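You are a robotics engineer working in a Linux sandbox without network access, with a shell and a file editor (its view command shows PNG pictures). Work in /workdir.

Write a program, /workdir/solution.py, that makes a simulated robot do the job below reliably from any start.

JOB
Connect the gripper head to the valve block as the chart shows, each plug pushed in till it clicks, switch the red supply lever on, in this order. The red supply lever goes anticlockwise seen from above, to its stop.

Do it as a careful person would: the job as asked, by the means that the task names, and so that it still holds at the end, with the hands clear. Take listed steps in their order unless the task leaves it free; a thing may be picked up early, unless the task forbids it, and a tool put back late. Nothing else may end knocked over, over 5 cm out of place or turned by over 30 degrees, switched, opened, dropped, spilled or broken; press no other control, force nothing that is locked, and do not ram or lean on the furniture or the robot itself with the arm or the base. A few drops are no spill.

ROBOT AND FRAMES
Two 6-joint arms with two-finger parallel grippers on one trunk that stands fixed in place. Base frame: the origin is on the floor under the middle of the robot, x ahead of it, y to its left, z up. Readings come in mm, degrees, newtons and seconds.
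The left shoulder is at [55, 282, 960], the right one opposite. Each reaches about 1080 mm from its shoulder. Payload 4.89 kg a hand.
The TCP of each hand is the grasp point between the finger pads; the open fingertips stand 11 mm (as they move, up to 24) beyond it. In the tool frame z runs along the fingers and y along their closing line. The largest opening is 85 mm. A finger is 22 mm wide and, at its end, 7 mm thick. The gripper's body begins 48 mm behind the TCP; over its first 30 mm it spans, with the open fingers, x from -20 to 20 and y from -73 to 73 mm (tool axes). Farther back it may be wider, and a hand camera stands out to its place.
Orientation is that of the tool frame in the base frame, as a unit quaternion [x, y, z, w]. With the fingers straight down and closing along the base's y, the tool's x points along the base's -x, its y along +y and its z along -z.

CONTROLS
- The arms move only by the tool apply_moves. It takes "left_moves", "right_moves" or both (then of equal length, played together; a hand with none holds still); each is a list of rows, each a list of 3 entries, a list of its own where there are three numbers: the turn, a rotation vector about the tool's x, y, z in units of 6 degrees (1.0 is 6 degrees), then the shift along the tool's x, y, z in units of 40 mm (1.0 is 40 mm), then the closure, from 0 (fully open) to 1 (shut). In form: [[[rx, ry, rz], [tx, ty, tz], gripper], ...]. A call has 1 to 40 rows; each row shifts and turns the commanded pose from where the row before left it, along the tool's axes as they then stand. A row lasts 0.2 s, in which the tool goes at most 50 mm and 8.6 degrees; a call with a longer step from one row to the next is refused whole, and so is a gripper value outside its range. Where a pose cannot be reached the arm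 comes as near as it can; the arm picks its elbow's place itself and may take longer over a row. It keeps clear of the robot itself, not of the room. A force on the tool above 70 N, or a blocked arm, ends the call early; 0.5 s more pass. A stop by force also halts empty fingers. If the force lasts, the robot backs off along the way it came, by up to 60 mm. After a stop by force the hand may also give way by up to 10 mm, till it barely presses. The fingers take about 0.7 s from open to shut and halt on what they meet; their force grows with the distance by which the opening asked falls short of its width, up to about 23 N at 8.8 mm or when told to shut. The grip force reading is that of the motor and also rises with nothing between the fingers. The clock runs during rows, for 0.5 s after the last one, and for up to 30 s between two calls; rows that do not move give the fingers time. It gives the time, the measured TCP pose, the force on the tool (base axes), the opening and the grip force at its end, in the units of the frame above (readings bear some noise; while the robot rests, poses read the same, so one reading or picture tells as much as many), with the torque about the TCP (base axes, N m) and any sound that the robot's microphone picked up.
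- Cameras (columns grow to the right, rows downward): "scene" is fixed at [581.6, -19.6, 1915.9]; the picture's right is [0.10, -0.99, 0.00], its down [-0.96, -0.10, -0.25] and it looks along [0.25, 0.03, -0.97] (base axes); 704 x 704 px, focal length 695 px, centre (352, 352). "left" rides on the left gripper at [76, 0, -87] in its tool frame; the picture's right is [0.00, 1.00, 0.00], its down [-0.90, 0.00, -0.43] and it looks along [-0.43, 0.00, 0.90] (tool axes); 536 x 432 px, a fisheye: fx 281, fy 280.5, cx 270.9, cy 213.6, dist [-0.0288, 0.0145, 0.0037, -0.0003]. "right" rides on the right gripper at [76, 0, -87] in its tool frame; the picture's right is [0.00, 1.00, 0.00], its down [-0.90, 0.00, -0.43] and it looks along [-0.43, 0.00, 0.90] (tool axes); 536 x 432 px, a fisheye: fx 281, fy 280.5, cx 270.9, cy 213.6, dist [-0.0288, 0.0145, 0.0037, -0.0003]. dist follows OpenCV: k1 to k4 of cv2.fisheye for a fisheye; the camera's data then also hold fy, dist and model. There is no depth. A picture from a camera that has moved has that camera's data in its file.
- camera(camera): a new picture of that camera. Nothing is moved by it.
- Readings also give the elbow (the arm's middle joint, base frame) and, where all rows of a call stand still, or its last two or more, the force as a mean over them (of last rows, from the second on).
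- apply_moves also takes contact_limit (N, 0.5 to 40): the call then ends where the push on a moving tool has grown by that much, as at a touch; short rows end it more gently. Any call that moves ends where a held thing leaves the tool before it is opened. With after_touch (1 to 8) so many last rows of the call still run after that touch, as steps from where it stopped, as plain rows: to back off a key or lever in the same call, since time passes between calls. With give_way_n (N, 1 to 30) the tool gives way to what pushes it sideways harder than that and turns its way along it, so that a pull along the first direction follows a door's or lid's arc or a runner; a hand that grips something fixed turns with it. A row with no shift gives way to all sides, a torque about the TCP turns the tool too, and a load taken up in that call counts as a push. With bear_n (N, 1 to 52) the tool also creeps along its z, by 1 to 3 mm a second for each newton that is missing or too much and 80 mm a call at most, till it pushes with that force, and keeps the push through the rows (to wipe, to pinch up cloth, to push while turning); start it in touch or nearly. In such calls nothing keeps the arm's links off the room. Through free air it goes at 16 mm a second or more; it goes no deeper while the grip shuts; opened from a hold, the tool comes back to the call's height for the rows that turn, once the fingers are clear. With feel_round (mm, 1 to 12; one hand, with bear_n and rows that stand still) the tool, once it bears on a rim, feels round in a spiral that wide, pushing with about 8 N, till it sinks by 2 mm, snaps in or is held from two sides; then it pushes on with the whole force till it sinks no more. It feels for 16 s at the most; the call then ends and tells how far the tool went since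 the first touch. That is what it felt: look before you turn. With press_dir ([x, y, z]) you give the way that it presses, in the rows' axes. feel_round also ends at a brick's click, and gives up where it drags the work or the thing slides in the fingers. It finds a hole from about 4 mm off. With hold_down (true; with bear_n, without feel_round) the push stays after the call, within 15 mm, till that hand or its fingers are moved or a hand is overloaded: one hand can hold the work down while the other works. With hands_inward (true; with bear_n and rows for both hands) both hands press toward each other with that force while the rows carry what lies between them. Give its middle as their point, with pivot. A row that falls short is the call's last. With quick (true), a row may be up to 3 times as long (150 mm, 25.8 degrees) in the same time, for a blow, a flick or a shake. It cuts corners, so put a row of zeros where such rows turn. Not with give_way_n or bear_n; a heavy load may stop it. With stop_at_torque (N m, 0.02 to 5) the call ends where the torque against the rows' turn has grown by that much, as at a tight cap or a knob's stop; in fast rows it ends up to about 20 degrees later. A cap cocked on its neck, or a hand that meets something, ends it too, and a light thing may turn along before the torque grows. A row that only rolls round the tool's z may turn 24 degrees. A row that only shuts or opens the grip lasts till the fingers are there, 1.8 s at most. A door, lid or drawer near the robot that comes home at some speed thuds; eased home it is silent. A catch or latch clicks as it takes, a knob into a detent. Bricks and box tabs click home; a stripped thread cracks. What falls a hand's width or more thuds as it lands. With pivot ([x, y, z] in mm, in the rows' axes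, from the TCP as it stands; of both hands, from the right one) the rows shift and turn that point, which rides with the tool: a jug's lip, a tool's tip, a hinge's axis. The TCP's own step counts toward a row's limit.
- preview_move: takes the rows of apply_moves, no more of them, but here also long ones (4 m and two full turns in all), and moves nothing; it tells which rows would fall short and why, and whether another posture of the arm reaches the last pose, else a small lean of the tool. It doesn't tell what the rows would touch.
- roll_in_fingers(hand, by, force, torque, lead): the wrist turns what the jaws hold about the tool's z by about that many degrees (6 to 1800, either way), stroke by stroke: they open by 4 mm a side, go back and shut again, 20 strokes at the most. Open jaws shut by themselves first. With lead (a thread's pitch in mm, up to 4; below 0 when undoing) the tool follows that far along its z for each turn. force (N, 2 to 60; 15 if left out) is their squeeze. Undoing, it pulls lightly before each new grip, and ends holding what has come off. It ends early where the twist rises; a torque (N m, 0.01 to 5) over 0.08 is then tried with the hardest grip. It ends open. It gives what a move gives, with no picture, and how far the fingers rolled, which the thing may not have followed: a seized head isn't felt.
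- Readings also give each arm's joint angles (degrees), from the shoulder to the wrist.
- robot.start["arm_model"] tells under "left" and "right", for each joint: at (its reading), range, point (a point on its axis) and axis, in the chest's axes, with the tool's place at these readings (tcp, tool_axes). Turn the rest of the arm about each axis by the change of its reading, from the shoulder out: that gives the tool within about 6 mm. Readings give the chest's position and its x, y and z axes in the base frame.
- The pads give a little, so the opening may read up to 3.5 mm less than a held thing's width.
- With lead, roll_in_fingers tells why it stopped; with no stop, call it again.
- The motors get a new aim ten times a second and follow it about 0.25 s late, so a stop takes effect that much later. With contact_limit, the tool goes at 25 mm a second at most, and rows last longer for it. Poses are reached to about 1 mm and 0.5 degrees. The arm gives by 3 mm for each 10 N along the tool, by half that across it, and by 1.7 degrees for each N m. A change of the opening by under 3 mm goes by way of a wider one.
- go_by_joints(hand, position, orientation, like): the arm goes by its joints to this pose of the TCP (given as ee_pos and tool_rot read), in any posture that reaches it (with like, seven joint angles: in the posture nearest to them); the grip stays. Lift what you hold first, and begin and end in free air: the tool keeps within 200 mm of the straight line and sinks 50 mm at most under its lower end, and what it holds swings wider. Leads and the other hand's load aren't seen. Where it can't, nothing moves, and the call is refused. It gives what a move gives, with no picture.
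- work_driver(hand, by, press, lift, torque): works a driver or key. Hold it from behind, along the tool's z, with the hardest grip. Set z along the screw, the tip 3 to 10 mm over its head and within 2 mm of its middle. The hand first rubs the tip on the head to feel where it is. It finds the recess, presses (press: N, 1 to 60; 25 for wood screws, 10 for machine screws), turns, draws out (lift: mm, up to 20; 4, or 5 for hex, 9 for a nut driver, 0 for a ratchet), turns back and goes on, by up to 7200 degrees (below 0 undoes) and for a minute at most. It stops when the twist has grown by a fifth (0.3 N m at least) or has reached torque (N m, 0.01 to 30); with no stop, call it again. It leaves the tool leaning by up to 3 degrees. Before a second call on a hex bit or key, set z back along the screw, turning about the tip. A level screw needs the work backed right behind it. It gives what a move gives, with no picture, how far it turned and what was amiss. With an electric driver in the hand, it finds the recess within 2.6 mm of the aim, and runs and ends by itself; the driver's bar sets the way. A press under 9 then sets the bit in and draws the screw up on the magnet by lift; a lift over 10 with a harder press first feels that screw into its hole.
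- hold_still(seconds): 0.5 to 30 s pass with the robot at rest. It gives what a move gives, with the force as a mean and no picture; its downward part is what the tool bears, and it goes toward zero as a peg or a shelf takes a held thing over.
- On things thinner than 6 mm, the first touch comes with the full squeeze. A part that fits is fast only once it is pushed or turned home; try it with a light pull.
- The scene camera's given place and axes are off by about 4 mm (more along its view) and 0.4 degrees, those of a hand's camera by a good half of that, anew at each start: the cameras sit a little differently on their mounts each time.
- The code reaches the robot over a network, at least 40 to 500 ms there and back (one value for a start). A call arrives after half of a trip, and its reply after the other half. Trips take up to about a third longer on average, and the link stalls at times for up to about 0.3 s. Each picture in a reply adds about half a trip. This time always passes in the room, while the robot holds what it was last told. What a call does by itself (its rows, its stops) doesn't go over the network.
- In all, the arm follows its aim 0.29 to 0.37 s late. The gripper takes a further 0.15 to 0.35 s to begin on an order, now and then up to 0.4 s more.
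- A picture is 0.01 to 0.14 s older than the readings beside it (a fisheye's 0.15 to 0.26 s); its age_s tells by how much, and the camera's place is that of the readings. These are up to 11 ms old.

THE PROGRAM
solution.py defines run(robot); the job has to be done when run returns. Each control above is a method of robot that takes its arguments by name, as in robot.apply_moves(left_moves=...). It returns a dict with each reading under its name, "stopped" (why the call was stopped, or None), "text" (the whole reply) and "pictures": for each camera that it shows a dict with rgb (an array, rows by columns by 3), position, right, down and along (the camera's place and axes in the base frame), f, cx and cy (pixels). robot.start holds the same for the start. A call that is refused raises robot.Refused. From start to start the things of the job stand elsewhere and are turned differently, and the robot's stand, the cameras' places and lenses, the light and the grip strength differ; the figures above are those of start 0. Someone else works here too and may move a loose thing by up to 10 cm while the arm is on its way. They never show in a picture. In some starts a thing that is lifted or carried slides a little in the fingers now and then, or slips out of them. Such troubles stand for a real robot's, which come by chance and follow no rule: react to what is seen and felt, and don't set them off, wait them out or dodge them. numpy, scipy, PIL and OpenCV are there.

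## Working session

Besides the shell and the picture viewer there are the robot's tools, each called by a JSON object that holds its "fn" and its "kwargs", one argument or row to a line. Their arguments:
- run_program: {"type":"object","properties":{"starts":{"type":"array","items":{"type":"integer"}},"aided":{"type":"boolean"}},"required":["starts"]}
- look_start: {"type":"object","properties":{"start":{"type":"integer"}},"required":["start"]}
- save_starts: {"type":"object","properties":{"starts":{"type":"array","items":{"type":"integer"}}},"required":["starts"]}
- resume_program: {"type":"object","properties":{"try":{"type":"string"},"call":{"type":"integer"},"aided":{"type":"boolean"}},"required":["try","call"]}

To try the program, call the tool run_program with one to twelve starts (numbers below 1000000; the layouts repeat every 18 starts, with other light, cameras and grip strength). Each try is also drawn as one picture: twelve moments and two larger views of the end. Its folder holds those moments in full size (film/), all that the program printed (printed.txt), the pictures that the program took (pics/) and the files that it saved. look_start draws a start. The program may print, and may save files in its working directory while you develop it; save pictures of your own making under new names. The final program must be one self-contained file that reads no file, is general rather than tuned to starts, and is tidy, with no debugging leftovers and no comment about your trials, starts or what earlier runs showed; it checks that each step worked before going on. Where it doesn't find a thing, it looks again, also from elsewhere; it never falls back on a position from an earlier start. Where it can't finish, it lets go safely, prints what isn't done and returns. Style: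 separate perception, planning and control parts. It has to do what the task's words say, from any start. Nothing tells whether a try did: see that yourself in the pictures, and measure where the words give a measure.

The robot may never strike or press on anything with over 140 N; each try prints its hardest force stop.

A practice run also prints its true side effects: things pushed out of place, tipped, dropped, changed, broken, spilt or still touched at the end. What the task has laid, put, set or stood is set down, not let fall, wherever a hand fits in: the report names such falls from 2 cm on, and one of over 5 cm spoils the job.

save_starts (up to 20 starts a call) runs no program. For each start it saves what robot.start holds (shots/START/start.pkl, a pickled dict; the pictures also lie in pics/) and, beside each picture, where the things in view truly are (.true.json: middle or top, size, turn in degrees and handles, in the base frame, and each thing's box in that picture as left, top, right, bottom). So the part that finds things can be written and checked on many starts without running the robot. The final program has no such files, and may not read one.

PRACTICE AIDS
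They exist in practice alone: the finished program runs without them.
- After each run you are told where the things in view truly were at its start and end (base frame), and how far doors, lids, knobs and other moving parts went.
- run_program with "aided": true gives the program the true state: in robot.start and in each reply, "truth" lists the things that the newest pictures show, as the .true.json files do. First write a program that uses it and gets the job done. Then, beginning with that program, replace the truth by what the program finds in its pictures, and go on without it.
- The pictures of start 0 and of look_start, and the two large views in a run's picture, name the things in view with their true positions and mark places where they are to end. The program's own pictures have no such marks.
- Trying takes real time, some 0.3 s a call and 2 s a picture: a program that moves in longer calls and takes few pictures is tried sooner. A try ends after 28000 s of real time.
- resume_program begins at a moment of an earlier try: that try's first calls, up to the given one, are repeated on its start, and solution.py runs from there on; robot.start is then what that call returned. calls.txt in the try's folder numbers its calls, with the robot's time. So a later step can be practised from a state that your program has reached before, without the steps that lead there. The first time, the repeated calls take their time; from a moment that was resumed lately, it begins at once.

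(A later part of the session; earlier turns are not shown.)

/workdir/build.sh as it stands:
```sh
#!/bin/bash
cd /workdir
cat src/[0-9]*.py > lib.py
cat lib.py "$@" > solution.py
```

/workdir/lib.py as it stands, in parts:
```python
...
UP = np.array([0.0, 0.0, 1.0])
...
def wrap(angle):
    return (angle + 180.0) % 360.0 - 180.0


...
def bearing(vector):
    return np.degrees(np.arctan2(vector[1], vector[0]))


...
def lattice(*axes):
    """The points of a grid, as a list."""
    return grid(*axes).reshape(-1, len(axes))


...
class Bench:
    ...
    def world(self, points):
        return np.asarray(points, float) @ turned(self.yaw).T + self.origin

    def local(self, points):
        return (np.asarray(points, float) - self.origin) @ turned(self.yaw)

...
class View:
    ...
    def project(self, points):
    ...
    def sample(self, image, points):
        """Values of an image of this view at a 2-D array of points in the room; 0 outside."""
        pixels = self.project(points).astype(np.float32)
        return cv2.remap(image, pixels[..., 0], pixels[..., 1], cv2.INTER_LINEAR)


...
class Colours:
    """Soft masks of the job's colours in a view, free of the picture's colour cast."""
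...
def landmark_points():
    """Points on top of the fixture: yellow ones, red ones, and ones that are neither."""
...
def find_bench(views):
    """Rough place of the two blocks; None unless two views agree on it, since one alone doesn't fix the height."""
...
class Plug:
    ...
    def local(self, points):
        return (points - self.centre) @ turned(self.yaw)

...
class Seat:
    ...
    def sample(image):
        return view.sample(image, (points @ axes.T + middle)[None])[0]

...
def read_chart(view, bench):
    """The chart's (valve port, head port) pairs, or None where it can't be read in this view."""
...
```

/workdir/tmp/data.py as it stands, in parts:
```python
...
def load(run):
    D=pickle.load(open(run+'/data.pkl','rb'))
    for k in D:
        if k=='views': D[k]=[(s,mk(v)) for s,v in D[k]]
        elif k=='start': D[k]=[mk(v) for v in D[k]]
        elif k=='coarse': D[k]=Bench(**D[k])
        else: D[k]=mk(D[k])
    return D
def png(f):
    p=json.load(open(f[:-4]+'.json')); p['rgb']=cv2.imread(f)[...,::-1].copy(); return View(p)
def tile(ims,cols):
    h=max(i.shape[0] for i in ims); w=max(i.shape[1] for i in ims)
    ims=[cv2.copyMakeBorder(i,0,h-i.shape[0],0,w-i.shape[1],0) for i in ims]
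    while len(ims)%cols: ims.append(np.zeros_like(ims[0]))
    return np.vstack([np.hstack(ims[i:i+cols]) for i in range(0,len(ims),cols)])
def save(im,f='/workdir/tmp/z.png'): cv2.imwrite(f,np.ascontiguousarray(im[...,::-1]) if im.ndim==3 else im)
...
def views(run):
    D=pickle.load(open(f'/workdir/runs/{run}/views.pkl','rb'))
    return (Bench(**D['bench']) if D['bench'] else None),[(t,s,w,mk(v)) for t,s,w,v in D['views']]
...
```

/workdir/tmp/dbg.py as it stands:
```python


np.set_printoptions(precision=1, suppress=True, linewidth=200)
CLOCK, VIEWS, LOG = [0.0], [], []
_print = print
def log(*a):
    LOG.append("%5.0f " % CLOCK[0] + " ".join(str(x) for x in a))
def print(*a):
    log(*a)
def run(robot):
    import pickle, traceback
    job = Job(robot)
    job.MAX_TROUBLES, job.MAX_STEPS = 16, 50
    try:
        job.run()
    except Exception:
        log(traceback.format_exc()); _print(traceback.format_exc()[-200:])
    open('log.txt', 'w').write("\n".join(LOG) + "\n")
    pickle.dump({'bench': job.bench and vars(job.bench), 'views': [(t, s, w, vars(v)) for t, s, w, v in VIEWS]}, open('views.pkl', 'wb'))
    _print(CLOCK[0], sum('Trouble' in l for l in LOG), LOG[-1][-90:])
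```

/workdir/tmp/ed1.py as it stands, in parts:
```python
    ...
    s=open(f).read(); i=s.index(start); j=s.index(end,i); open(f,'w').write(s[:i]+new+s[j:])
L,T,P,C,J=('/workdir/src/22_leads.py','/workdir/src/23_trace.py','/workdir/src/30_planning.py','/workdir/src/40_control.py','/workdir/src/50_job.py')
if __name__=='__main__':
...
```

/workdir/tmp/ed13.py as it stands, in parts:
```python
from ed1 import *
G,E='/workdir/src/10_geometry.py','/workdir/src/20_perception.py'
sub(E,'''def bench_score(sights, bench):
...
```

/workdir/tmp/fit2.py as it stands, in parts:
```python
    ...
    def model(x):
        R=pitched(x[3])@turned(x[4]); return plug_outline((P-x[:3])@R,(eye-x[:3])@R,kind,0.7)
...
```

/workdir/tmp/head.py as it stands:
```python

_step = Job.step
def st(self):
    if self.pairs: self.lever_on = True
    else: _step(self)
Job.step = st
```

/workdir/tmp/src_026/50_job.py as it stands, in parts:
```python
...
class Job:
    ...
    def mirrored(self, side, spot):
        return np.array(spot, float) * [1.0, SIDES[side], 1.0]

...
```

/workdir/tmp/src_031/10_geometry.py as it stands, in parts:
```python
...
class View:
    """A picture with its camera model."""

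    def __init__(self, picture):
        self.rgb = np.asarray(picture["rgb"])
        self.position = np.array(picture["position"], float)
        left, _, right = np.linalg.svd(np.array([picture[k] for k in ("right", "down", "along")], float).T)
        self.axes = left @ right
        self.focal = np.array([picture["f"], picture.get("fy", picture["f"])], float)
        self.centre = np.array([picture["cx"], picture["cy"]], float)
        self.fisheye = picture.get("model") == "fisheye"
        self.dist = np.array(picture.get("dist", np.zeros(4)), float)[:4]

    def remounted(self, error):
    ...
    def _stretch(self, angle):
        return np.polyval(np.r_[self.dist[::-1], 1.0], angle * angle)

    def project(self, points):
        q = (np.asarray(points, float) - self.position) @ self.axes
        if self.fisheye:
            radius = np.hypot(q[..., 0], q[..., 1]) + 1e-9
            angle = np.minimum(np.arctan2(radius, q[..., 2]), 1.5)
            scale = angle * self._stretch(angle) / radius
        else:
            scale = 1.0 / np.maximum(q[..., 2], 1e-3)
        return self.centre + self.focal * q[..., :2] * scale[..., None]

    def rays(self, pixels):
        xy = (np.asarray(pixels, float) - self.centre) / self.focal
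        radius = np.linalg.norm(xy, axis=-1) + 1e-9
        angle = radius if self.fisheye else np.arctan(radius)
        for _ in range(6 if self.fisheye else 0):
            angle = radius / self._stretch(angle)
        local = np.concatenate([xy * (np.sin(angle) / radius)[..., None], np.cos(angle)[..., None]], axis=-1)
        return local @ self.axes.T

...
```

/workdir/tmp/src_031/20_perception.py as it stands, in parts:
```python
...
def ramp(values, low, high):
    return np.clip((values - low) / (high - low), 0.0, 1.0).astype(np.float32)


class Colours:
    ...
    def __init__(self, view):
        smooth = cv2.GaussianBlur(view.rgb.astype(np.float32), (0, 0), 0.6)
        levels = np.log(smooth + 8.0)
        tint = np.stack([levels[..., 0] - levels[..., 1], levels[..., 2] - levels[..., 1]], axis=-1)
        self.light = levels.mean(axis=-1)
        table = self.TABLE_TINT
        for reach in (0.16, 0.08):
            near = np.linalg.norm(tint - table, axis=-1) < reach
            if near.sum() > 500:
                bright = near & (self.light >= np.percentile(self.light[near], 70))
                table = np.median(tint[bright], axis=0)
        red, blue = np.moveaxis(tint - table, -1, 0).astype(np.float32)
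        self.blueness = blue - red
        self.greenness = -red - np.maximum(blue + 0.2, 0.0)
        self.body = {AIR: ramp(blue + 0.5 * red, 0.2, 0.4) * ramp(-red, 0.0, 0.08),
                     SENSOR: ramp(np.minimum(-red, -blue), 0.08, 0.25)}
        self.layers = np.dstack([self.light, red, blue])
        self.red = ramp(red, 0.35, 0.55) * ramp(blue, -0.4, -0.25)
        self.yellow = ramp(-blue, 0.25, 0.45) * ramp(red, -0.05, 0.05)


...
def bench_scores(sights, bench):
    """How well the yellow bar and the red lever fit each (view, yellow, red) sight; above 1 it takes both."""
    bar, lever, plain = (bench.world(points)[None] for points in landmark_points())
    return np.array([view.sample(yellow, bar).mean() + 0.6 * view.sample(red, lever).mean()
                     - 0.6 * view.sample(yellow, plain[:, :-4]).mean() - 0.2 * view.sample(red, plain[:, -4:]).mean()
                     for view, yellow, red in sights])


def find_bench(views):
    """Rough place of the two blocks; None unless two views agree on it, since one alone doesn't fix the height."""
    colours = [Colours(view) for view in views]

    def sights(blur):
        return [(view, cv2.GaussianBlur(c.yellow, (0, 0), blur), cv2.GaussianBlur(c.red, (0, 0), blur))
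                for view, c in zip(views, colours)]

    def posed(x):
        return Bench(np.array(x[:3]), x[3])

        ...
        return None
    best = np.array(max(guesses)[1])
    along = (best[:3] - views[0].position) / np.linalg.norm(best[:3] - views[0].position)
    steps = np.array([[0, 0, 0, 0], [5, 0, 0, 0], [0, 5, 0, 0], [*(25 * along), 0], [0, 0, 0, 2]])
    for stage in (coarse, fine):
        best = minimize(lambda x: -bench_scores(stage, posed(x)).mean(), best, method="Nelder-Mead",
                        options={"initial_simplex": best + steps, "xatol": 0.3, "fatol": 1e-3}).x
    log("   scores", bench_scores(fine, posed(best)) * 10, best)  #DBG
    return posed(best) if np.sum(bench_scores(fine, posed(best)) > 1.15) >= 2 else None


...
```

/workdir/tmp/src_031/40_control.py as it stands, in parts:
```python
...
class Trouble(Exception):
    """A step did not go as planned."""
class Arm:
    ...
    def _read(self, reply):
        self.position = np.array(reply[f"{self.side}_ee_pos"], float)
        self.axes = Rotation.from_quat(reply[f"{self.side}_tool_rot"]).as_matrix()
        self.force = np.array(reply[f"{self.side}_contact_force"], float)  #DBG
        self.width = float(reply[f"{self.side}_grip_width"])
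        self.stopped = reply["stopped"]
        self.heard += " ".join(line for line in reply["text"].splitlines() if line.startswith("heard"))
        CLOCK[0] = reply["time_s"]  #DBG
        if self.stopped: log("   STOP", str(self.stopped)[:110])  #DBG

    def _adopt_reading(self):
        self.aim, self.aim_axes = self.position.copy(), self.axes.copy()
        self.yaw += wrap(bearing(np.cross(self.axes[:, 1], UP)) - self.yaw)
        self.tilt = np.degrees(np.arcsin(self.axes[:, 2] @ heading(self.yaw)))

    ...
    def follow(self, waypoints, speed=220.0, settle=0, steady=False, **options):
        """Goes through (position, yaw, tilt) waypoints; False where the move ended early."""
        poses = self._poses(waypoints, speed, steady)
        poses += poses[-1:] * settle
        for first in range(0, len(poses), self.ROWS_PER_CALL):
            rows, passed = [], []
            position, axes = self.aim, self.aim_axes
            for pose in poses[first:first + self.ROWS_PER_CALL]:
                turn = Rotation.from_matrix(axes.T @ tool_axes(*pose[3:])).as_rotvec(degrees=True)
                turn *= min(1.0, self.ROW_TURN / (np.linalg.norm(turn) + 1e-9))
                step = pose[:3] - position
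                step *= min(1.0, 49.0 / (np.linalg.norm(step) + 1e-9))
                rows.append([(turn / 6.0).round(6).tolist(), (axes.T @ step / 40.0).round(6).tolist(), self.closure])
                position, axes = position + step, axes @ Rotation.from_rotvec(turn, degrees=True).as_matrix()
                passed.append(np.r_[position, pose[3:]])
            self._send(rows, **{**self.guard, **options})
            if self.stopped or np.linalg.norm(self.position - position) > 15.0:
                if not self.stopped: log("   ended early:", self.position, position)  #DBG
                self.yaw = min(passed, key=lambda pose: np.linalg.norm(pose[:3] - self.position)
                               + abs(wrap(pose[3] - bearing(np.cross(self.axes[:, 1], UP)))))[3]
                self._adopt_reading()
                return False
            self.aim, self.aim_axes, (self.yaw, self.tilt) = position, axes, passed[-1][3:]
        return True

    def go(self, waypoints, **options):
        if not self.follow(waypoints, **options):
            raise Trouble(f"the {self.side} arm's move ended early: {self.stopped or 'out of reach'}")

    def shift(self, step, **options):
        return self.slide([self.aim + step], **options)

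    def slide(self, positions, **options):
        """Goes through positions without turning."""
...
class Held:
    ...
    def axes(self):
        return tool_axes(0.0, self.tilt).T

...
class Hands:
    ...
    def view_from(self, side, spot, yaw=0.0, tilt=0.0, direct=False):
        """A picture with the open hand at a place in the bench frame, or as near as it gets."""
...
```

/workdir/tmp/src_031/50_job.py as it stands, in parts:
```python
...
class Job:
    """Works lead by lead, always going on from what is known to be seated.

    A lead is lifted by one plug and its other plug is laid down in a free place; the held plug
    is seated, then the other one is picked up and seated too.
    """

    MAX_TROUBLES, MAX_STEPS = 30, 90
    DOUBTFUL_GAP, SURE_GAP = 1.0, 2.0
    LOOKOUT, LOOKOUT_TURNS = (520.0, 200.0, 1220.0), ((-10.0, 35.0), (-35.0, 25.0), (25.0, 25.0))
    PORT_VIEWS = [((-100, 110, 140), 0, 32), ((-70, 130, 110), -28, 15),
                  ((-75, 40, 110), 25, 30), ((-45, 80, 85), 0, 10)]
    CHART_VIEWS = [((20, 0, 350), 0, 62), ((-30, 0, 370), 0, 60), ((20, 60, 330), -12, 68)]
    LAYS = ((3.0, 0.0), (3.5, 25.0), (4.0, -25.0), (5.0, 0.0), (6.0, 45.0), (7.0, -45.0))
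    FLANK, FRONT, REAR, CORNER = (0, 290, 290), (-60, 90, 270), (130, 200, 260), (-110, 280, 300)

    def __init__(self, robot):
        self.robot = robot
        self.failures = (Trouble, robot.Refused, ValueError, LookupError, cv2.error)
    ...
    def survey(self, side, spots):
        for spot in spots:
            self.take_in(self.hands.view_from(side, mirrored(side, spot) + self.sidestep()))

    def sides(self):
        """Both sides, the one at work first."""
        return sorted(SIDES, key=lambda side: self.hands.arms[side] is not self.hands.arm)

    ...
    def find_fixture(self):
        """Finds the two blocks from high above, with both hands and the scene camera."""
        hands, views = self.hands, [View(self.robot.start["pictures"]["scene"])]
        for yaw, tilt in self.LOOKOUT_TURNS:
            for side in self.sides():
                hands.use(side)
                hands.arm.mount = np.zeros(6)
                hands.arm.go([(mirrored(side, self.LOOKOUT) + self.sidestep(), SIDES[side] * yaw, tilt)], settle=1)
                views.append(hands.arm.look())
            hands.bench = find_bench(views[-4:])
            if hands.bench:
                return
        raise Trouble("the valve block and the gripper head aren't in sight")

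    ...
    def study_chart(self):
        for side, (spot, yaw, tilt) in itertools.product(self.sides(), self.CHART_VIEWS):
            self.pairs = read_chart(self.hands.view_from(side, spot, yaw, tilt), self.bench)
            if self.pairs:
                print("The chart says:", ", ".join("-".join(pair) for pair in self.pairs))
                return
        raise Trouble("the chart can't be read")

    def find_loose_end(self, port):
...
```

```bash
cd /workdir; cat runs/032_start310178/log.txt | tr -s ' ' | cut -c1-260
```

```text
 2 text ["left joints allow a turn about the tool's z of: [170.0, -170.0]"] [10.5, -16.5, 0.0, 107.4, 126.0, 90.2, 0.4]
 2 miss [ 0. -0.1 0.6] [0. 0. 0.] [ 520. 200. 1220.] -10 35
 5 text ["left joints allow a turn about the tool's z of: [140.0, -200.0]"] [-32.5, -35.5, 0.0, 112.7, 77.3, 89.8, -32.6]
 5 miss [1.8 3.3 1.2] [-0.1 0.2 0. ] [ 330. 430. 1150.] 0 0
 7 text ["right joints allow a turn about the tool's z of: [170.0, -170.0]"] [10.2, -16.5, 0.0, 107.4, 125.7, 90.0, 0.4]
 7 miss [-0.3 -0.9 0. ] [ 0.2 -0.2 -0.2] [ 520. -200. 1220.] 10 35
 7 scores [14.2 13.5 15.3] [734.7 -85.1 726.5 45.4]
 13 text ["right joints allow a turn about the tool's z of: [220.0, -130.0]"] [-0.5, 60.5, 0.0, 16.6, 77.0, 90.1, -46.0]
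 13 miss [ 0.4 0. -1.1] [-0. -0. 0.1] [ 912.4 -293. 1016.5] 45 0
 15 text ["right joints allow a turn about the tool's z of: [210.0, -130.0]"] [7.7, 34.2, 0.0, 66.2, 100.4, 90.1, -37.9]
 15 miss [3.5 0.1 2.5] [-0.1 -0. 0.1] [ 756.6 -191. 996.5] 45 0
 17 text ["right joints allow a turn about the tool's z of: [220.0, -130.0]"] [-3.8, 31.6, 0.0, 104.7, 158.3, 66.3, -44.6]
 17 miss [0.5 0.2 3.9] [ 0.2 -0.1 0. ] [ 742.8 -233.6 866.5] 45 32
 19 text ["right joints allow a turn about the tool's z of: [240.0, -100.0]"] [-0.1, 40.4, 0.0, 83.7, 128.5, 75.7, -73.0]
 19 miss [ 0.2 -1.3 1.1] [-0. -0.1 0. ] [ 778.1 -226.2 836.5] 73 15
 21 text ["right joints allow a turn about the tool's z of: [180.0, -160.0]"] [8.0, 34.2, 0.0, 109.1, 172.8, 83.6, -10.7]
 21 miss [-0.3 0.5 0.8] [ 0.2 0.2 -0.1] [ 710.5 -166.6 836.5] 20 30
 23 text ["right joints allow a turn about the tool's z of: [210.0, -130.0]"] [7.0, 41.8, 0.0, 86.1, 135.9, 83.7, -38.0]
 23 miss [-0.2 0.3 -0.8] [ 0.1 0.1 -0.1] [ 760. -173.3 811.5] 45 10
 28 text ["right joints allow a turn about the tool's z of: [200.0, -140.0]"] [-32.2, -35.4, 0.0, 112.2, 76.6, 89.8, -32.4]
 28 miss [ 0.3 -1.3 3.8] [ 0.2 -0. 0.2] [ 330. -430. 1150.] 0 0
 30 text ["left joints allow a turn about the tool's z of: [240.0, -110.0]"] [18.8, 9.2, 0.0, 98.6, 107.7, 90.1, 64.2]
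 30 miss [0.6 0.6 1.1] [ 0.1 0. -0. ] [ 528.1 118.5 1016.5] 45 0
 32 text ["left joints allow a turn about the tool's z of: [250.0, -100.0]"] [29.9, 36.1, 0.0, 63.5, 99.5, 90.0, 75.3]
 32 miss [ 3.9 2. -0.6] [ 0.1 0. -0. ] [628.4 -64.7 996.5] 45 0
 34 text ["left joints allow a turn about the tool's z of: [260.0, -80.0]"] [42.9, 42.4, 0.0, 78.7, 122.2, 121.9, 88.2]
 34 miss [1.6 0.9 0.2] [ 0.1 -0.1 0.2] [586.1 -79.1 866.5] 45 32
 36 text ["left joints allow a turn about the tool's z of: [220.0, -120.0]"] [34.2, 37.2, 0.0, 91.4, 138.0, 102.0, 50.6]
 36 miss [-0.5 0.7 0.4] [ 0.2 0.1 -0. ] [592.9 -43.7 836.5] 17 15
 39 text ["left joints allow a turn about the tool's z of: [280.0, -60.0]"] [40.2, 58.9, 0.0, 47.6, 95.1, 117.7, 113.6]
 39 miss [-0.5 0.6 1.2] [ 0. -0.2 0.2] [ 653.5 -110.5 836.5] 70 30
 41 text ["left joints allow a turn about the tool's z of: [250.0, -90.0]"] [32.3, 46.8, 0.0, 74.7, 123.5, 99.8, 77.5]
 41 miss [0.5 0.4 0.6] [ 0.1 0.1 -0.1] [646.1 -61. 811.5] 45 10
 41 calibration 50 [7, 5, 8, 4, 7, 5, 9, 5] [0.2 0.5] [737.9 -82.9 729.4 45.1 0.5 0.1 0.1 0.1 0.1 0. 1.2 0.6 1.6 -0.2 -0.1 0.2]
 53 text ["left hand out of reach, approached as far as the arm can: row 11 (row 11: the arm would meet the robot's body; short by 10.0 mm and 2.0 degrees)", "left joints allow a turn about the tool's z of: [0.0, -90.0]"] [40.4, 52.2, 0.0, 43.7, 103.1, 149.2, 
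 53 miss [-4.2 -0.3 -9.6] [ 0.1 -2.6 0.2] [ 752. -68.8 1079.4] 45 62
 53 [0.8 0.8 0.8 0.9 0.9 0.9] 0.2222476
 53 [0.7 0.9 0.9 0.9 0.9 0.9] 0.35634094
 53 The chart says: 1-B, 2-D, 3-A, 4-C, 5-F, 6-E
 56 text ["left joints allow a turn about the tool's z of: [230.0, -110.0]"] [18.0, 9.1, 0.0, 99.3, 107.4, 87.9, 62.9]
 56 miss [-8. -3. -7.1] [-0.1 -2.4 -0. ] [ 532.6 121.9 1019.4] 45 0
 58 text ["left joints allow a turn about the tool's z of: [250.0, -100.0]"] [29.6, 35.7, 0.0, 64.8, 99.9, 87.8, 74.5]
 58 miss [-6.9 -3.7 -9.3] [ 0.1 -2.3 -0. ] [631.8 -61.8 999.4] 45 0
 62 text ["left joints allow a turn about the tool's z of: [140.0, -200.0]"] [-33.6, -35.4, 0.0, 113.9, 76.1, 89.6, -33.6]
 62 miss [ -5.2 3.1 -11.9] [-1.7 -1.8 0. ] [ 330. 430. 1150.] 0 0
 62 Not done: these ports have no plug: 1, 2, 3, 4, 5, 6, A, B, C, D, E, F.
 62 Done: all leads are connected and the supply is on.
```

```bash
cd /workdir; python3 - <<'E'
def sub(p,a,b):
    s=open(p).read(); assert s.count(a)==1,(p,a,s.count(a)); open(p,'w').write(s.replace(a,b))
C='src/40_control.py'; J='src/50_job.py'
sub(C,'''        self.stopped = reply["stopped"]
''','''        self.stopped, self.fell_short = reply["stopped"], "out of reach" in reply["text"]
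        if self.fell_short: log("   SHORT", [l for l in reply["text"].splitlines() if "out of reach" in l][0][55:])  #DBG
''')
sub(C,'''            if self.stopped or np.linalg.norm(self.position - position) > 15.0:
                if not self.stopped: log("   ended early:", self.position, position)  #DBG
                self.yaw = min(passed, key=lambda pose: np.linalg.norm(pose[:3] - self.position)
                               + abs(wrap(pose[3] - bearing(np.cross(self.axes[:, 1], UP)))))[3]
                self._adopt_reading()
                return False
            self.aim, self.aim_axes, (self.yaw, self.tilt) = position, axes, passed[-1][3:]
        return True
''','''            self.aim, self.aim_axes, (self.yaw, self.tilt) = position, axes, passed[-1][3:]
            if self.stopped or np.linalg.norm(self.position - position) > 15.0:
                if not self.stopped: log("   ended early:", self.position, position)  #DBG
                self.yaw = min(passed, key=lambda pose: np.linalg.norm(pose[:3] - self.position)
                               + abs(wrap(pose[3] - bearing(np.cross(self.axes[:, 1], UP)))))[3]
                self._adopt_reading()
                return False
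            if self.fell_short:
                self._adopt_reading()
        return True
''')
sub(J,'''        for side, (spot, yaw, tilt) in itertools.product(self.sides(), self.CHART_VIEWS):
            self.pairs = read_chart(self.hands.view_from(side, spot, yaw, tilt), self.bench)
            if self.pairs:
                print("The chart says:", ", ".join("-".join(pair) for pair in self.pairs))
                return
        raise Trouble("the chart can't be read")
''','''        """Reads the chart, from another place after each trouble."""
        ways = list(itertools.product(self.CHART_VIEWS, self.sides()))
        (spot, yaw, tilt), side = ways[self.misses % len(ways)]
        self.pairs = read_chart(self.hands.view_from(side, spot, yaw, tilt), self.bench)
        if not self.pairs:
            raise Trouble("the chart can't be read")
        print("The chart says:", ", ".join("-".join(pair) for pair in self.pairs))
''')
E
./build.sh tmp/dbg.py; cat tmp/data.py; ls runs/031_start311197/pics | head -8; ls shots | wc -l; cat runs/031_start311197/pics/000_scene.json 2>/dev/null | head -30
```

```text
import sys; sys.path.insert(0,'/workdir')
from lib import *
import lib; lib.log=print
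import pickle,json,time,glob
np.set_printoptions(precision=2,suppress=True,linewidth=200)
def mk(d):
    v=View.__new__(View); v.__dict__.update(d); return v
def load(run):
    D=pickle.load(open(run+'/data.pkl','rb'))
    for k in D:
        if k=='views': D[k]=[(s,mk(v)) for s,v in D[k]]
        elif k=='start': D[k]=[mk(v) for v in D[k]]
        elif k=='coarse': D[k]=Bench(**D[k])
        else: D[k]=mk(D[k])
    return D
def png(f):
    p=json.load(open(f[:-4]+'.json')); p['rgb']=cv2.imread(f)[...,::-1].copy(); return View(p)
def tile(ims,cols):
    h=max(i.shape[0] for i in ims); w=max(i.shape[1] for i in ims)
    ims=[cv2.copyMakeBorder(i,0,h-i.shape[0],0,w-i.shape[1],0) for i in ims]
    while len(ims)%cols: ims.append(np.zeros_like(ims[0]))
    return np.vstack([np.hstack(ims[i:i+cols]) for i in range(0,len(ims),cols)])
def save(im,f='/workdir/tmp/z.png'): cv2.imwrite(f,np.ascontiguousarray(im[...,::-1]) if im.ndim==3 else im)
RUNS={i:f'/workdir/runs/006_start{i}' for i in [1,2,7,10,13,16]}
def views(run):
    D=pickle.load(open(f'/workdir/runs/{run}/views.pkl','rb'))
    return (Bench(**D['bench']) if D['bench'] else None),[(t,s,w,mk(v)) for t,s,w,v in D['views']]
def near(V,t): return min(V,key=lambda x:abs(x[0]-t))
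000_left.json
000_left.png
000_right.json
000_right.png
000_scene.json
000_scene.png
002_left.json
002_left.png
38
{"position": [303.5, 1053.4, 1653.2], "right": [-0.8537, -0.5208, 0.0], "down": [-0.3078, 0.5045, -0.8067], "along": [0.4201, -0.6887, -0.591], "f": 967.1, "cx": 352.0, "cy": 352.0, "age_s": 0.025}
```

```bash
cd /workdir/tmp; cat > fb2.py <<'E'
from data import *
import sys
def draw(v,b,col):
    im=v if isinstance(v,np.ndarray) else None
r='031_start311197'
B,V=views(r); S=png(f'/workdir/runs/{r}/pics/000_scene.png')
vs=[S,V[0][3],V[1][3]]
b=find_bench(vs); print(b,B)
ims=[]
for v in vs:
    im=v.rgb.copy()
    for bb,col in((B,(0,255,0)),(b,(255,0,255))):
        for p in v.project(bb.world(np.vstack(landmark_points()[:2])))[::3]: cv2.circle(im,tuple(int(x) for x in p),0,col,-1)
    c=v.project(B.world([20,-60,86])).astype(int); 
    crop=cv2.getRectSubPix(im,(300,240),(float(c[0]),float(c[1])))
    ims.append(cv2.resize(crop,None,fx=2,fy=2,interpolation=cv2.INTER_NEAREST))
save(tile(ims,3))
E
python3 fb2.py
```

```text
   scores [ 6.19 14.47 12.76] [831.06  15.35 707.69   0.62]
Bench(origin=array([831.06,  15.35, 707.69]), yaw=np.float64(0.6167974564228715)) Bench(origin=array([812.21,  20.38, 728.47]), yaw=np.float64(0.048049038453627124))
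```

View /workdir/tmp/z.png

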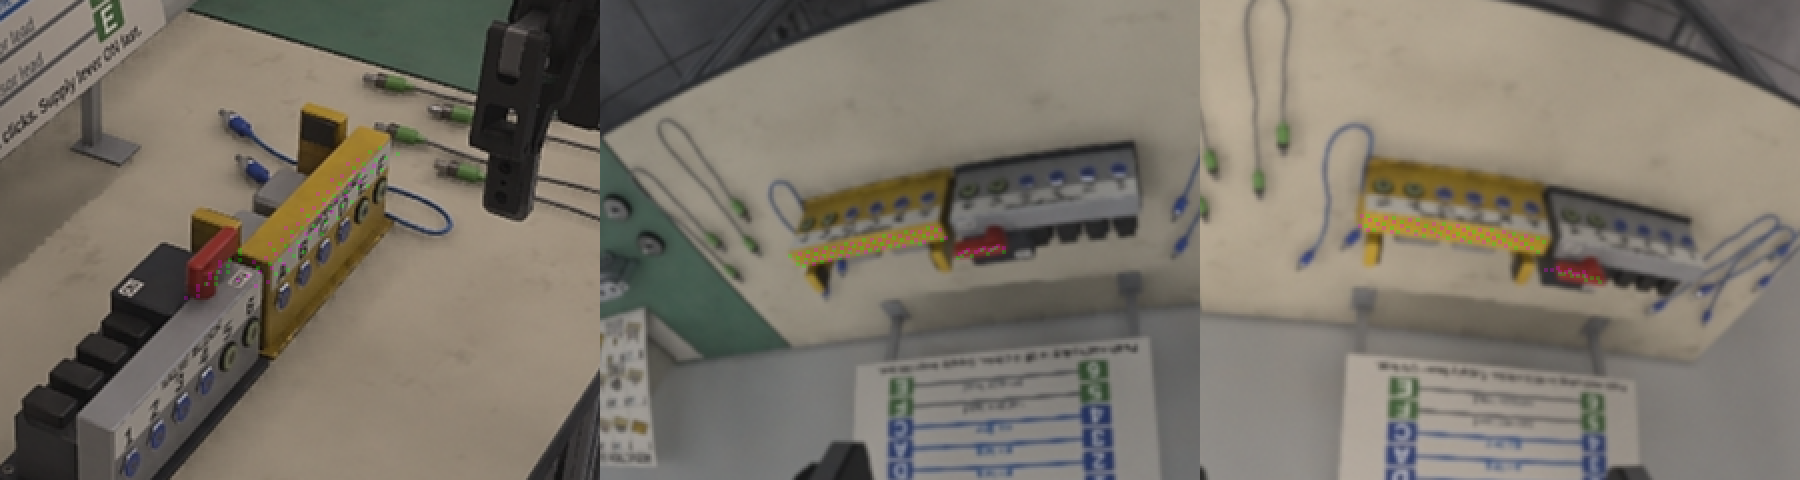

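```bash
cd /workdir/tmp; cat > fb3.py <<'E'
from data import *
import os
lib.log=lambda *a:None
from multiprocessing import Pool
def one(r):
    B,V=views(r); S=png(f'/workdir/runs/{r}/pics/000_scene.png')
    v=[x[3] for x in V]
    out=[]
    for vs in ([S]+v[:2], v[:2], v[:4], [S]+v[:4], v[:3], v[:2]+v[3:4]):
        t=time.time(); b=find_bench(vs)
        out.append(np.r_[B.local(b.origin),b.yaw-B.yaw] if b else np.full(4,np.nan))
    return r,np.array(out),time.time()-t
R=[os.path.basename(d) for d in sorted(glob.glob('/workdir/runs/03[01]_*'))]
np.set_printoptions(precision=0,suppress=True,linewidth=220,formatter={'float':lambda x:'%4.0f'%x})
with Pool(4) as p: res=p.map(one,R)
for r,o,t in res: print(r[9:].ljust(7),*[x*[1,1,1,10] for x in o],'%.1f'%t)
A=np.array([o for _,o,_ in res])*[1,1,1,10]
print('mean   ',*np.nanmean(A,0)); print('sd     ',*np.nanstd(A,0)); print('max    ',*np.nanmax(abs(A),0))
E
nproc; python3 fb3.py
```

```text
2
100009  [   3   -2   -3    6] [   4   -2   -4   10] [  -1   -3   -1   11] [   1   -2   -2    7] [   3   -3   -2    0] [  -1   -2   -1   15] 2.0
100011  [  -2   -2   -0    8] [   1   -2   -4   14] [  -2   -4   -5   25] [  -2   -3   -3   19] [   0   -3   -4   15] [  -1   -3   -5   27] 2.5
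100016  [  -2   -2    2    6] [   0   -4   -0    8] [  -2   -4    0   11] [  -2   -3    0   10] [   0   -4    0    4] [  -2   -4   -1   20] 3.1
11      [   3   -1   -6    3] [   3   -1   -7    3] [   1    1   -6    9] [   2    1   -6    8] [   2    1   -6    5] [   1    1   -6   10] 1.7
16      [   3   -4   -7    9] [   2   -2   -6    0] [   0   -3  -11   16] [   1   -5  -10   21] [   1   -2   -6    1] [   1   -3  -11   14] 1.6
18015   [  -0    3    3    7] [   1    1    1   14] [  -1   -0    0   15] [  -0    2    2    8] [   1    1    2    6] [  -2    0    1   22] 3.2
2       [   3   -1   -3    7] [ nan  nan  nan  nan] [  -0   -3   -5   24] [   2   -1   -4   11] [  -0   -3   -5   24] [  -0   -3   -4   24] 3.0
7209    [   3    2   -6    7] [   1   -1   -4   12] [   1   -3   -6   18] [   2   -2   -6   15] [   1   -3   -6   18] [   2   -2   -5   13] 3.5
300006  [  -0   -4   -2    7] [   1   -5   -4   12] [  -3   -7   -4   21] [  -1   -4   -1    7] [  -0   -6   -2    7] [  -3   -6   -4   28] 2.9
301007  [  -4   -0   -2   19] [  -0    3   -0    2] [  -1    0   -4   20] [  -3   -1   -3   23] [   0    2   -1    6] [  -1    0   -4   17] 1.6
302026  [   6   -0   -5   11] [   4   -2   -4   15] [  -2   -1    2   10] [   4    0   -3    8] [   1   -2   -0    6] [  -0   -1   -1   15] 2.6
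303045  [  14   -3  -17    1] [   4   -2   -9   11] [  -3   -4   -6   22] [   6    1  -12   14] [   1   -2   -5    5] [  -1   -2   -7   20] 2.8
304064  [  -4   -0    3    3] [   1   -0   -2    8] [  -1   -3   -3   21] [  -2   -3   -2   18] [   2   -2   -2    6] [  -0   -2   -4   23] 2.6
305083  [   8   -4   -6    6] [  -5    1    4   12] [  -1   -1   -1   17] [   4   -1   -4    9] [  -1   -2   -1   18] [  -2    1    2    8] 3.4
306102  [   5   -1   -5    4] [   7   -2   -7   13] [  -0   -4   -4   20] [   1   -3   -4   10] [   3   -3   -4    2] [   0   -3   -4   17] 1.7
307121  [   9    1   -9    6] [   2   -3   -5   10] [   1   -4   -5   15] [   6    1   -9    6] [   1   -5   -5   16] [   1   -3   -4   10] 2.7
308140  [  -0   -2   -2    3] [  -2    1    2    3] [  -1   -3   -3   14] [  -0   -2   -4    9] [  -1   -2   -0    7] [  -2   -1   -1    9] 1.4
309159  [   2   -2   -2   11] [   8   -2   -9   23] [   3   -4   -5   20] [   3   -3   -5   15] [   3   -4   -6   23] [   6   -1   -8   21] 1.2
310178  [  -4    1   -1    2] [  -2    1   -2   -3] [  -2   -2   -5   11] [  -3   -1   -5   12] [  -1    0   -2   -6] [  -2   -1   -4    5] 1.2
311197  [  19   -5  -21    6] [   1   -0   -6   12] [  -1    1   -3    8] [   3    3   -6    6] [  -1    1   -3   10] [   1    0   -6   13] 1.3
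mean    [   3   -1   -5    7] [   2   -1   -4    9] [  -1   -3   -4   16] [   1   -1   -4   12] [   1   -2   -3    9] [  -0   -2   -4   17]
sd      [   6    2    6    4] [   3    2    3    6] [   1    2    3    5] [   3    2    3    5] [   1    2    2    8] [   2    2    3    6]
max     [  19    5   21   19] [   8    5    9   23] [   3    7   11   25] [   6    5   12   23] [   3    6    6   24] [   6    6   11   28]
```

```bash
cd /workdir; python3 - <<'E'
def sub(p,a,b):
    s=open(p).read(); assert s.count(a)==1,(p,a,s.count(a)); open(p,'w').write(s.replace(a,b))
P='src/20_perception.py'; J='src/50_job.py'; G='src/10_geometry.py'
sub(P,'''"""Rough place of the two blocks; None unless two views agree on it, since one alone doesn't fix the height."""''',
'''"""Rough place of the two blocks; None unless views from well apart agree on it, which fixes the height."""''')
sub(P,'''    return posed(best) if np.sum(bench_scores(fine, posed(best)) > 1.15) >= 2 else None
''','''    eyes = [view.position for view, score in zip(views, bench_scores(fine, posed(best))) if score > 1.15]
    return posed(best) if eyes and np.ptp(eyes, axis=0).max() > 200.0 else None
''')
sub(J,'''"""Finds the two blocks from high above, with both hands and the scene camera."""
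        hands, views = self.hands, [View(self.robot.start["pictures"]["scene"])]
''','''"""Finds the two blocks from high above, with the cameras of both hands."""
        hands, views = self.hands, []
''')
sub(J,'find_bench(views[-4:])','find_bench(views)')
# hand cameras only: always the fisheye model
sub(G,'''    """A picture with its camera model."""''','''    """A hand camera's picture with its fisheye model."""''')
sub(G,'''        self.focal = np.array([picture["f"], picture.get("fy", picture["f"])], float)
''','''        self.focal = np.array([picture["f"], picture["fy"]], float)
''')
sub(G,'''        self.fisheye = picture.get("model") == "fisheye"
        self.dist = np.array(picture.get("dist", np.zeros(4)), float)[:4]
''','''        self.dist = np.array(picture["dist"], float)
''')
sub(G,'''        if self.fisheye:
            radius = np.hypot(q[..., 0], q[..., 1]) + 1e-9
            angle = np.minimum(np.arctan2(radius, q[..., 2]), 1.5)
            scale = angle * self._stretch(angle) / radius
        else:
            scale = 1.0 / np.maximum(q[..., 2], 1e-3)
        return self.centre + self.focal * q[..., :2] * scale[..., None]
''','''        radius = np.hypot(q[..., 0], q[..., 1]) + 1e-9
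        angle = np.minimum(np.arctan2(radius, q[..., 2]), 1.5)
        return self.centre + self.focal * q[..., :2] * (angle * self._stretch(angle) / radius)[..., None]
''')
sub(G,'''        radius = np.linalg.norm(xy, axis=-1) + 1e-9
        angle = radius if self.fisheye else np.arctan(radius)
        for _ in range(6 if self.fisheye else 0):
''','''        angle = radius = np.linalg.norm(xy, axis=-1) + 1e-9
        for _ in range(6):
''')
E
python3 - <<'E'
import json,glob,collections
c=collections.Counter()
for f in glob.glob('/workdir/runs/*/pics/000_left.json')+glob.glob('/workdir/runs/*/pics/000_right.json')+glob.glob('/workdir/shots/*/pics/000_left.json'):
    p=json.load(open(f)); c[(p.get('model'),len(p.get('dist',[])),'fy' in p)]+=1
print(c)
E
./build.sh tmp/dbg.py; cd tmp; cat > fb4.py <<'E'
from data import *
ims=[]
for r in ['030_start2','030_start16','031_start301007']:
    B,V=views(r)
    ims+= [V[0][3].rgb[::-1,::-1],V[1][3].rgb[::-1,::-1]]
save(tile(ims,3))
E
python3 fb4.py
```

```text
Counter({('fisheye', 4, True): 302})
```

View /workdir/tmp/z.png

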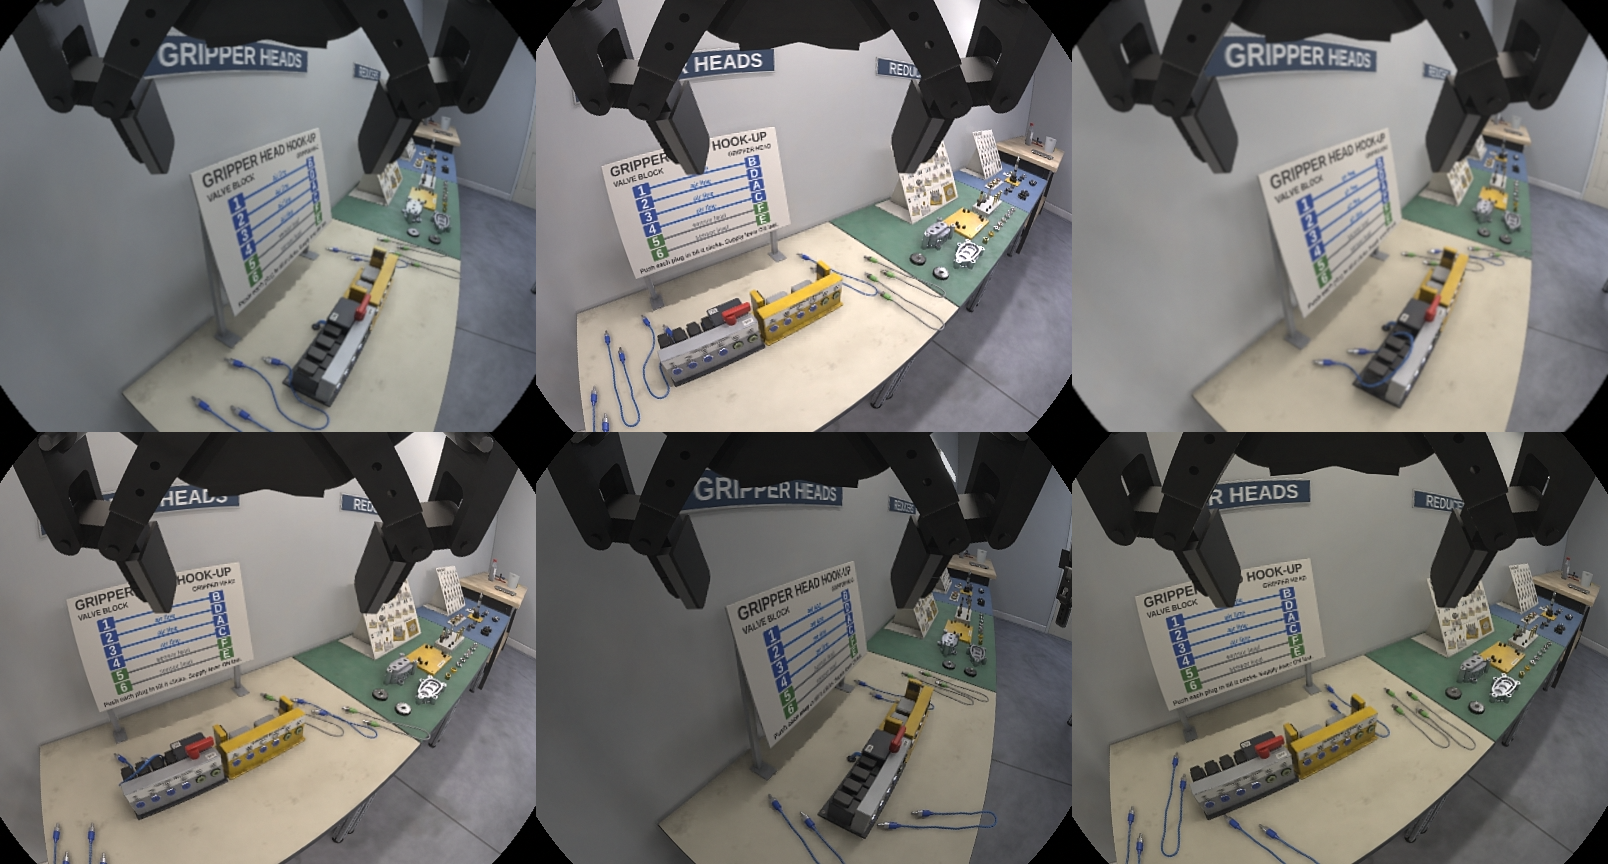

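```bash
cd /workdir/tmp; cat > fb4.py <<'E'
from data import *
ims=[]
for r in ['030_start2','030_start16','031_start301007','031_start308140']:
    B,V=views(r); v=V[0][3]; c=Colours(v)
    bar,lev,pl=(B.world(p)[None] for p in landmark_points())
    print(r,v.sample(c.yellow,bar).mean(),v.sample(c.red,lev).mean(),v.sample(c.yellow,pl).mean(), np.median(v.sample(c.layers,bar)[0],0), np.median(v.sample(c.layers,lev)[0],0), np.median(v.sample(c.layers,B.world(lattice([-150,-100],[-100,0,100],[0]))[None])[0],0))
    ims+= [v.rgb[::-1,::-1], (np.dstack([c.red,c.yellow,0*c.red])*255).astype(np.uint8)[::-1,::-1]]
save(cv2.resize(tile(ims,4),None,fx=.7,fy=.7))
E
python3 fb4.py
```

```text
030_start2 0.48438555 0.7542606 0.058079626 [ 5.1   0.11 -0.36] [4.71 0.51 0.06] [ 5.22 -0.   -0.  ]
030_start16 0.9352242 0.9244882 0.071961276 [ 5.08  0.14 -0.55] [ 4.8   0.59 -0.  ] [ 5.29  0.01 -0.05]
031_start301007 0.9112825 0.96888375 0.065044485 [ 4.76  0.12 -0.52] [4.47 0.56 0.06] [4.95 0.   0.  ]
031_start308140 0.8162474 0.9014453 0.05463835 [ 4.97  0.12 -0.47] [4.67 0.54 0.05] [ 5.14 -0.   -0.  ]
```

View /workdir/tmp/z.png

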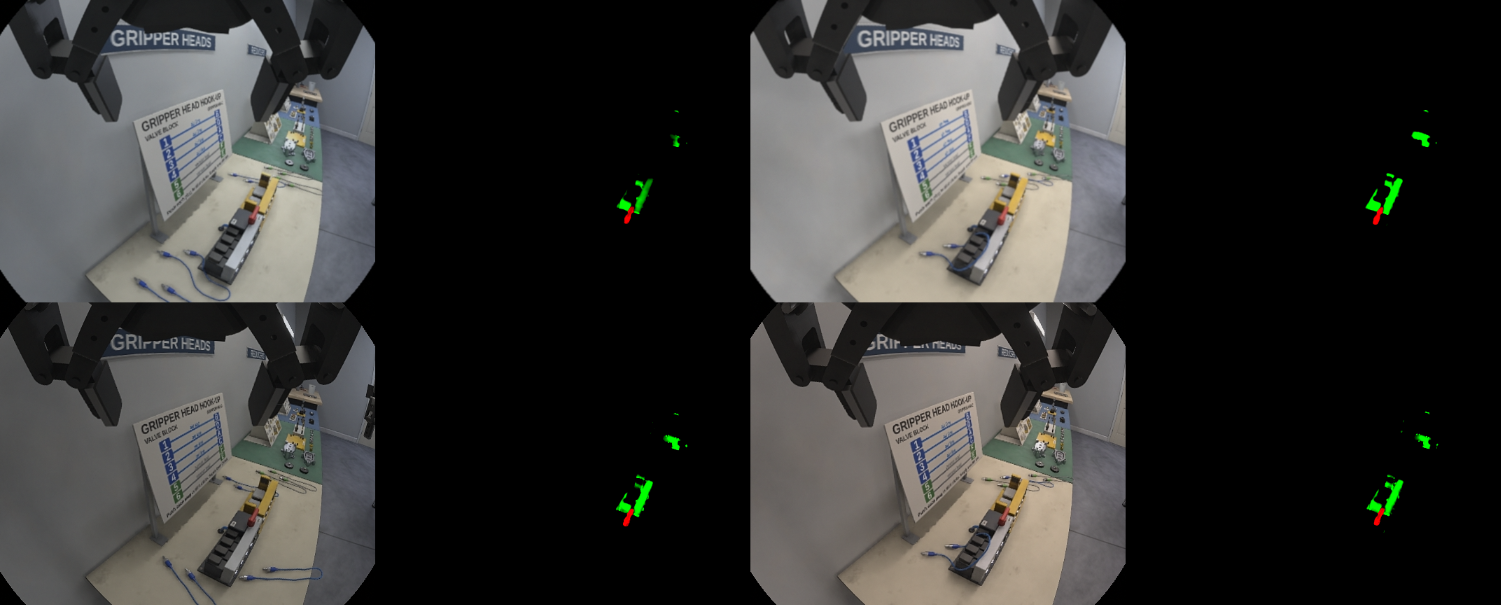

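```bash
cd /workdir; python3 - <<'E'
def sub(p,a,b):
    s=open(p).read(); assert s.count(a)==1,(p,a,s.count(a)); open(p,'w').write(s.replace(a,b))
P='src/20_perception.py'; J='src/50_job.py'
sub(P,'ramp(-blue, 0.25, 0.45)','ramp(-blue, 0.22, 0.38)')
sub(J,'''    LOOKOUT, LOOKOUT_TURNS = (520.0, 200.0, 1220.0), ((-10.0, 35.0), (-35.0, 25.0), (25.0, 25.0))
''','''    LOOKOUTS = [((520, 200, 1220), -10, 35), ((480, -40, 1220), 0, 35), ((540, 330, 1220), -30, 25)]
''')
sub(J,'for yaw, tilt in self.LOOKOUT_TURNS:','for spot, yaw, tilt in self.LOOKOUTS:')
sub(J,'mirrored(side, self.LOOKOUT)','mirrored(side, spot)')
E
grep -n "\.yellow" src/*.py; ./build.sh tmp/dbg.py; cd tmp; sed -i 's/S=png(.*$/S=None/; s/for vs in (.*$/for vs in (v[:2],):/' fb3.py; sed -i 's/lib.log=lambda \*a:None/L=[]; lib.log=lambda *a:L.append(a[1])/; s/return r,np.array(out),time.time()-t/return r,np.array(out),min(L[-1])/' fb3.py; python3 fb3.py
```

```text
src/20_perception.py:34:        self.yellow = ramp(-blue, 0.22, 0.38) * ramp(red, -0.05, 0.05)
src/20_perception.py:61:        return [(view, cv2.GaussianBlur(c.yellow, (0, 0), blur), cv2.GaussianBlur(c.red, (0, 0), blur))
100009  [   3   -2   -3   10] 15.0
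100011  [   1   -2   -4   15] 15.4
100016  [   1   -4   -1    9] 15.3
11      [   2   -0   -7    6] 13.8
16      [   2   -3   -6    1] 13.7
18015   [   1    1    1   13] 15.0
2       [ nan  nan  nan  nan] 10.5
7209    [   1   -1   -4   14] 15.1
300006  [   1   -5   -4   12] 15.3
301007  [  -1    4    1    2] 13.6
302026  [   3   -2   -4   16] 15.1
303045  [   4   -2   -9   11] 15.4
304064  [   1   -0   -2    8] 15.4
305083  [  -5    1    4   13] 15.0
306102  [   6   -2   -7   15] 15.4
307121  [   2   -3   -5   12] 15.2
308140  [  -2    1    2    3] 12.9
309159  [   8   -2   -9   22] 14.6
310178  [  -2    1   -2   -5] 14.1
311197  [   1   -0   -6   12] 15.2
mean    [   2   -1   -3   10]
sd      [   3    2    4    6]
max     [   8    5    9   22]
```

```bash
python3 -c "
import random; random.seed(5)
print([18*random.randrange(20000,55000)+k for k in [3,6,7,10,14,17,2,11,16,1,5,13]])
print([18*random.randrange(20000,55000)+k for k in [0,4,8,9,12,15,2,11,16,3,7,17]])
print([18*random.randrange(20000,55000)+k for k in [6,10,14,1,5,13,2,11,16,0,4,9]])"; cd /workdir; ./build.sh tmp/dbg.py tmp/head.py
```

```text
[661323, 782934, 985255, 394210, 909284, 653795, 421166, 545033, 493558, 798571, 913325, 650875]
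[809154, 480280, 654128, 375471, 615666, 841479, 689690, 574787, 819412, 548265, 444859, 523709]
[884742, 509464, 516002, 362089, 366269, 607081, 614180, 555653, 556396, 701262, 729994, 594621]
```

{"fn": "run_program", "kwargs": {
  "starts": [2],
  "aided": true
}}

```text
start 2: the program ran to its end; ended at 72 s after 38 calls; force stops 0; side effects: none; picture: runs/033_start2/film.png
truly, at the start (base frame, mm): blue air line middle [356.0, 141.0, 733.0]; air coupling middle [478.0, 234.0, 737.0], turned -57.0 degrees; air coupling middle [436.0, 170.0, 737.0], turned -57.0 degrees; blue air line middle [530.0, 184.0, 733.0]; air coupling middle [629.0, 302.0, 737.0], turned -45.0 degrees; air coupling middle [602.0, 231.0, 737.0], turned -45.0 degrees; blue air line middle [620.0, 136.0, 734.0]; air coupling middle [718.0, 229.0, 737.0], turned -30.0 degrees; air coupling middle [710.0, 153.0, 737.0], turned -30.0 degrees; blue air line middle [983.0, -242.0, 733.0]; air coupling middle [1003.0, -160.0, 737.0], turned -26.0 degrees; air coupling middle [1062.0, -110.0, 737.0], turned -26.0 degrees; grey sensor lead middle [889.0, -421.0, 733.0]; sensor plug middle [928.0, -345.0, 737.0], turned -40.0 degrees; sensor plug middle [996.0, -311.0, 737.0], turned -39.0 degrees; grey sensor lead middle [993.0, -441.0, 733.0]
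truly, at the end (base frame, mm): blue air line middle [356.0, 141.0, 733.0]; air coupling middle [478.0, 234.0, 737.0], turned -57.0 degrees; air coupling middle [436.0, 170.0, 737.0], turned -57.0 degrees; blue air line middle [530.0, 184.0, 733.0]; air coupling middle [629.0, 302.0, 737.0], turned -45.0 degrees; air coupling middle [602.0, 231.0, 737.0], turned -45.0 degrees; blue air line middle [620.0, 136.0, 734.0]; air coupling middle [718.0, 229.0, 737.0], turned -30.0 degrees; air coupling middle [710.0, 153.0, 737.0], turned -30.0 degrees; blue air line middle [983.0, -242.0, 733.0]; air coupling middle [1003.0, -160.0, 737.0], turned -26.0 degrees; air coupling middle [1062.0, -110.0, 737.0], turned -26.0 degrees; grey sensor lead middle [889.0, -421.0, 733.0]; sensor plug middle [928.0, -345.0, 737.0], turned -40.0 degrees; sensor plug middle [996.0, -311.0, 737.0], turned -39.0 degrees; grey sensor lead middle [993.0, -441.0, 733.0]
72.0 0    72 Done: all leads are connected and the supply is on.
```

```bash
cd /workdir; cat runs/033_start2/log.txt | tr -s ' ' | cut -c1-200; ./build.sh tmp/dbg.py
```

```text
 7 scores [10.4 15.3] [736.2 -84.6 729.4 45.7]
 18 scores [10.4 15.3 14.9 14.9] [737. -85.3 728.4 45.9]
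 56 calibration 52 [9, 5, 9, 5, 6, 5, 9, 4] [0.2 0.4] [737. -82.6 728.5 44.9 1.1 -1.9 1.8 -0.4 0.1 -0.1 0.9 -1.2 1.3 0.2 0.1 0.2]
 67 [0.9 0.9 0.8 0.9 0.8 0.9] 0.24608773
 67 [0.9 1. 0.9 1. 0.9 0.9] 0.3348335
 67 The chart says: 1-B, 2-D, 3-A, 4-C, 5-F, 6-E
 72 Not done: these ports have no plug: 1, 2, 3, 4, 5, 6, A, B, C, D, E, F.
 72 Done: all leads are connected and the supply is on.
```

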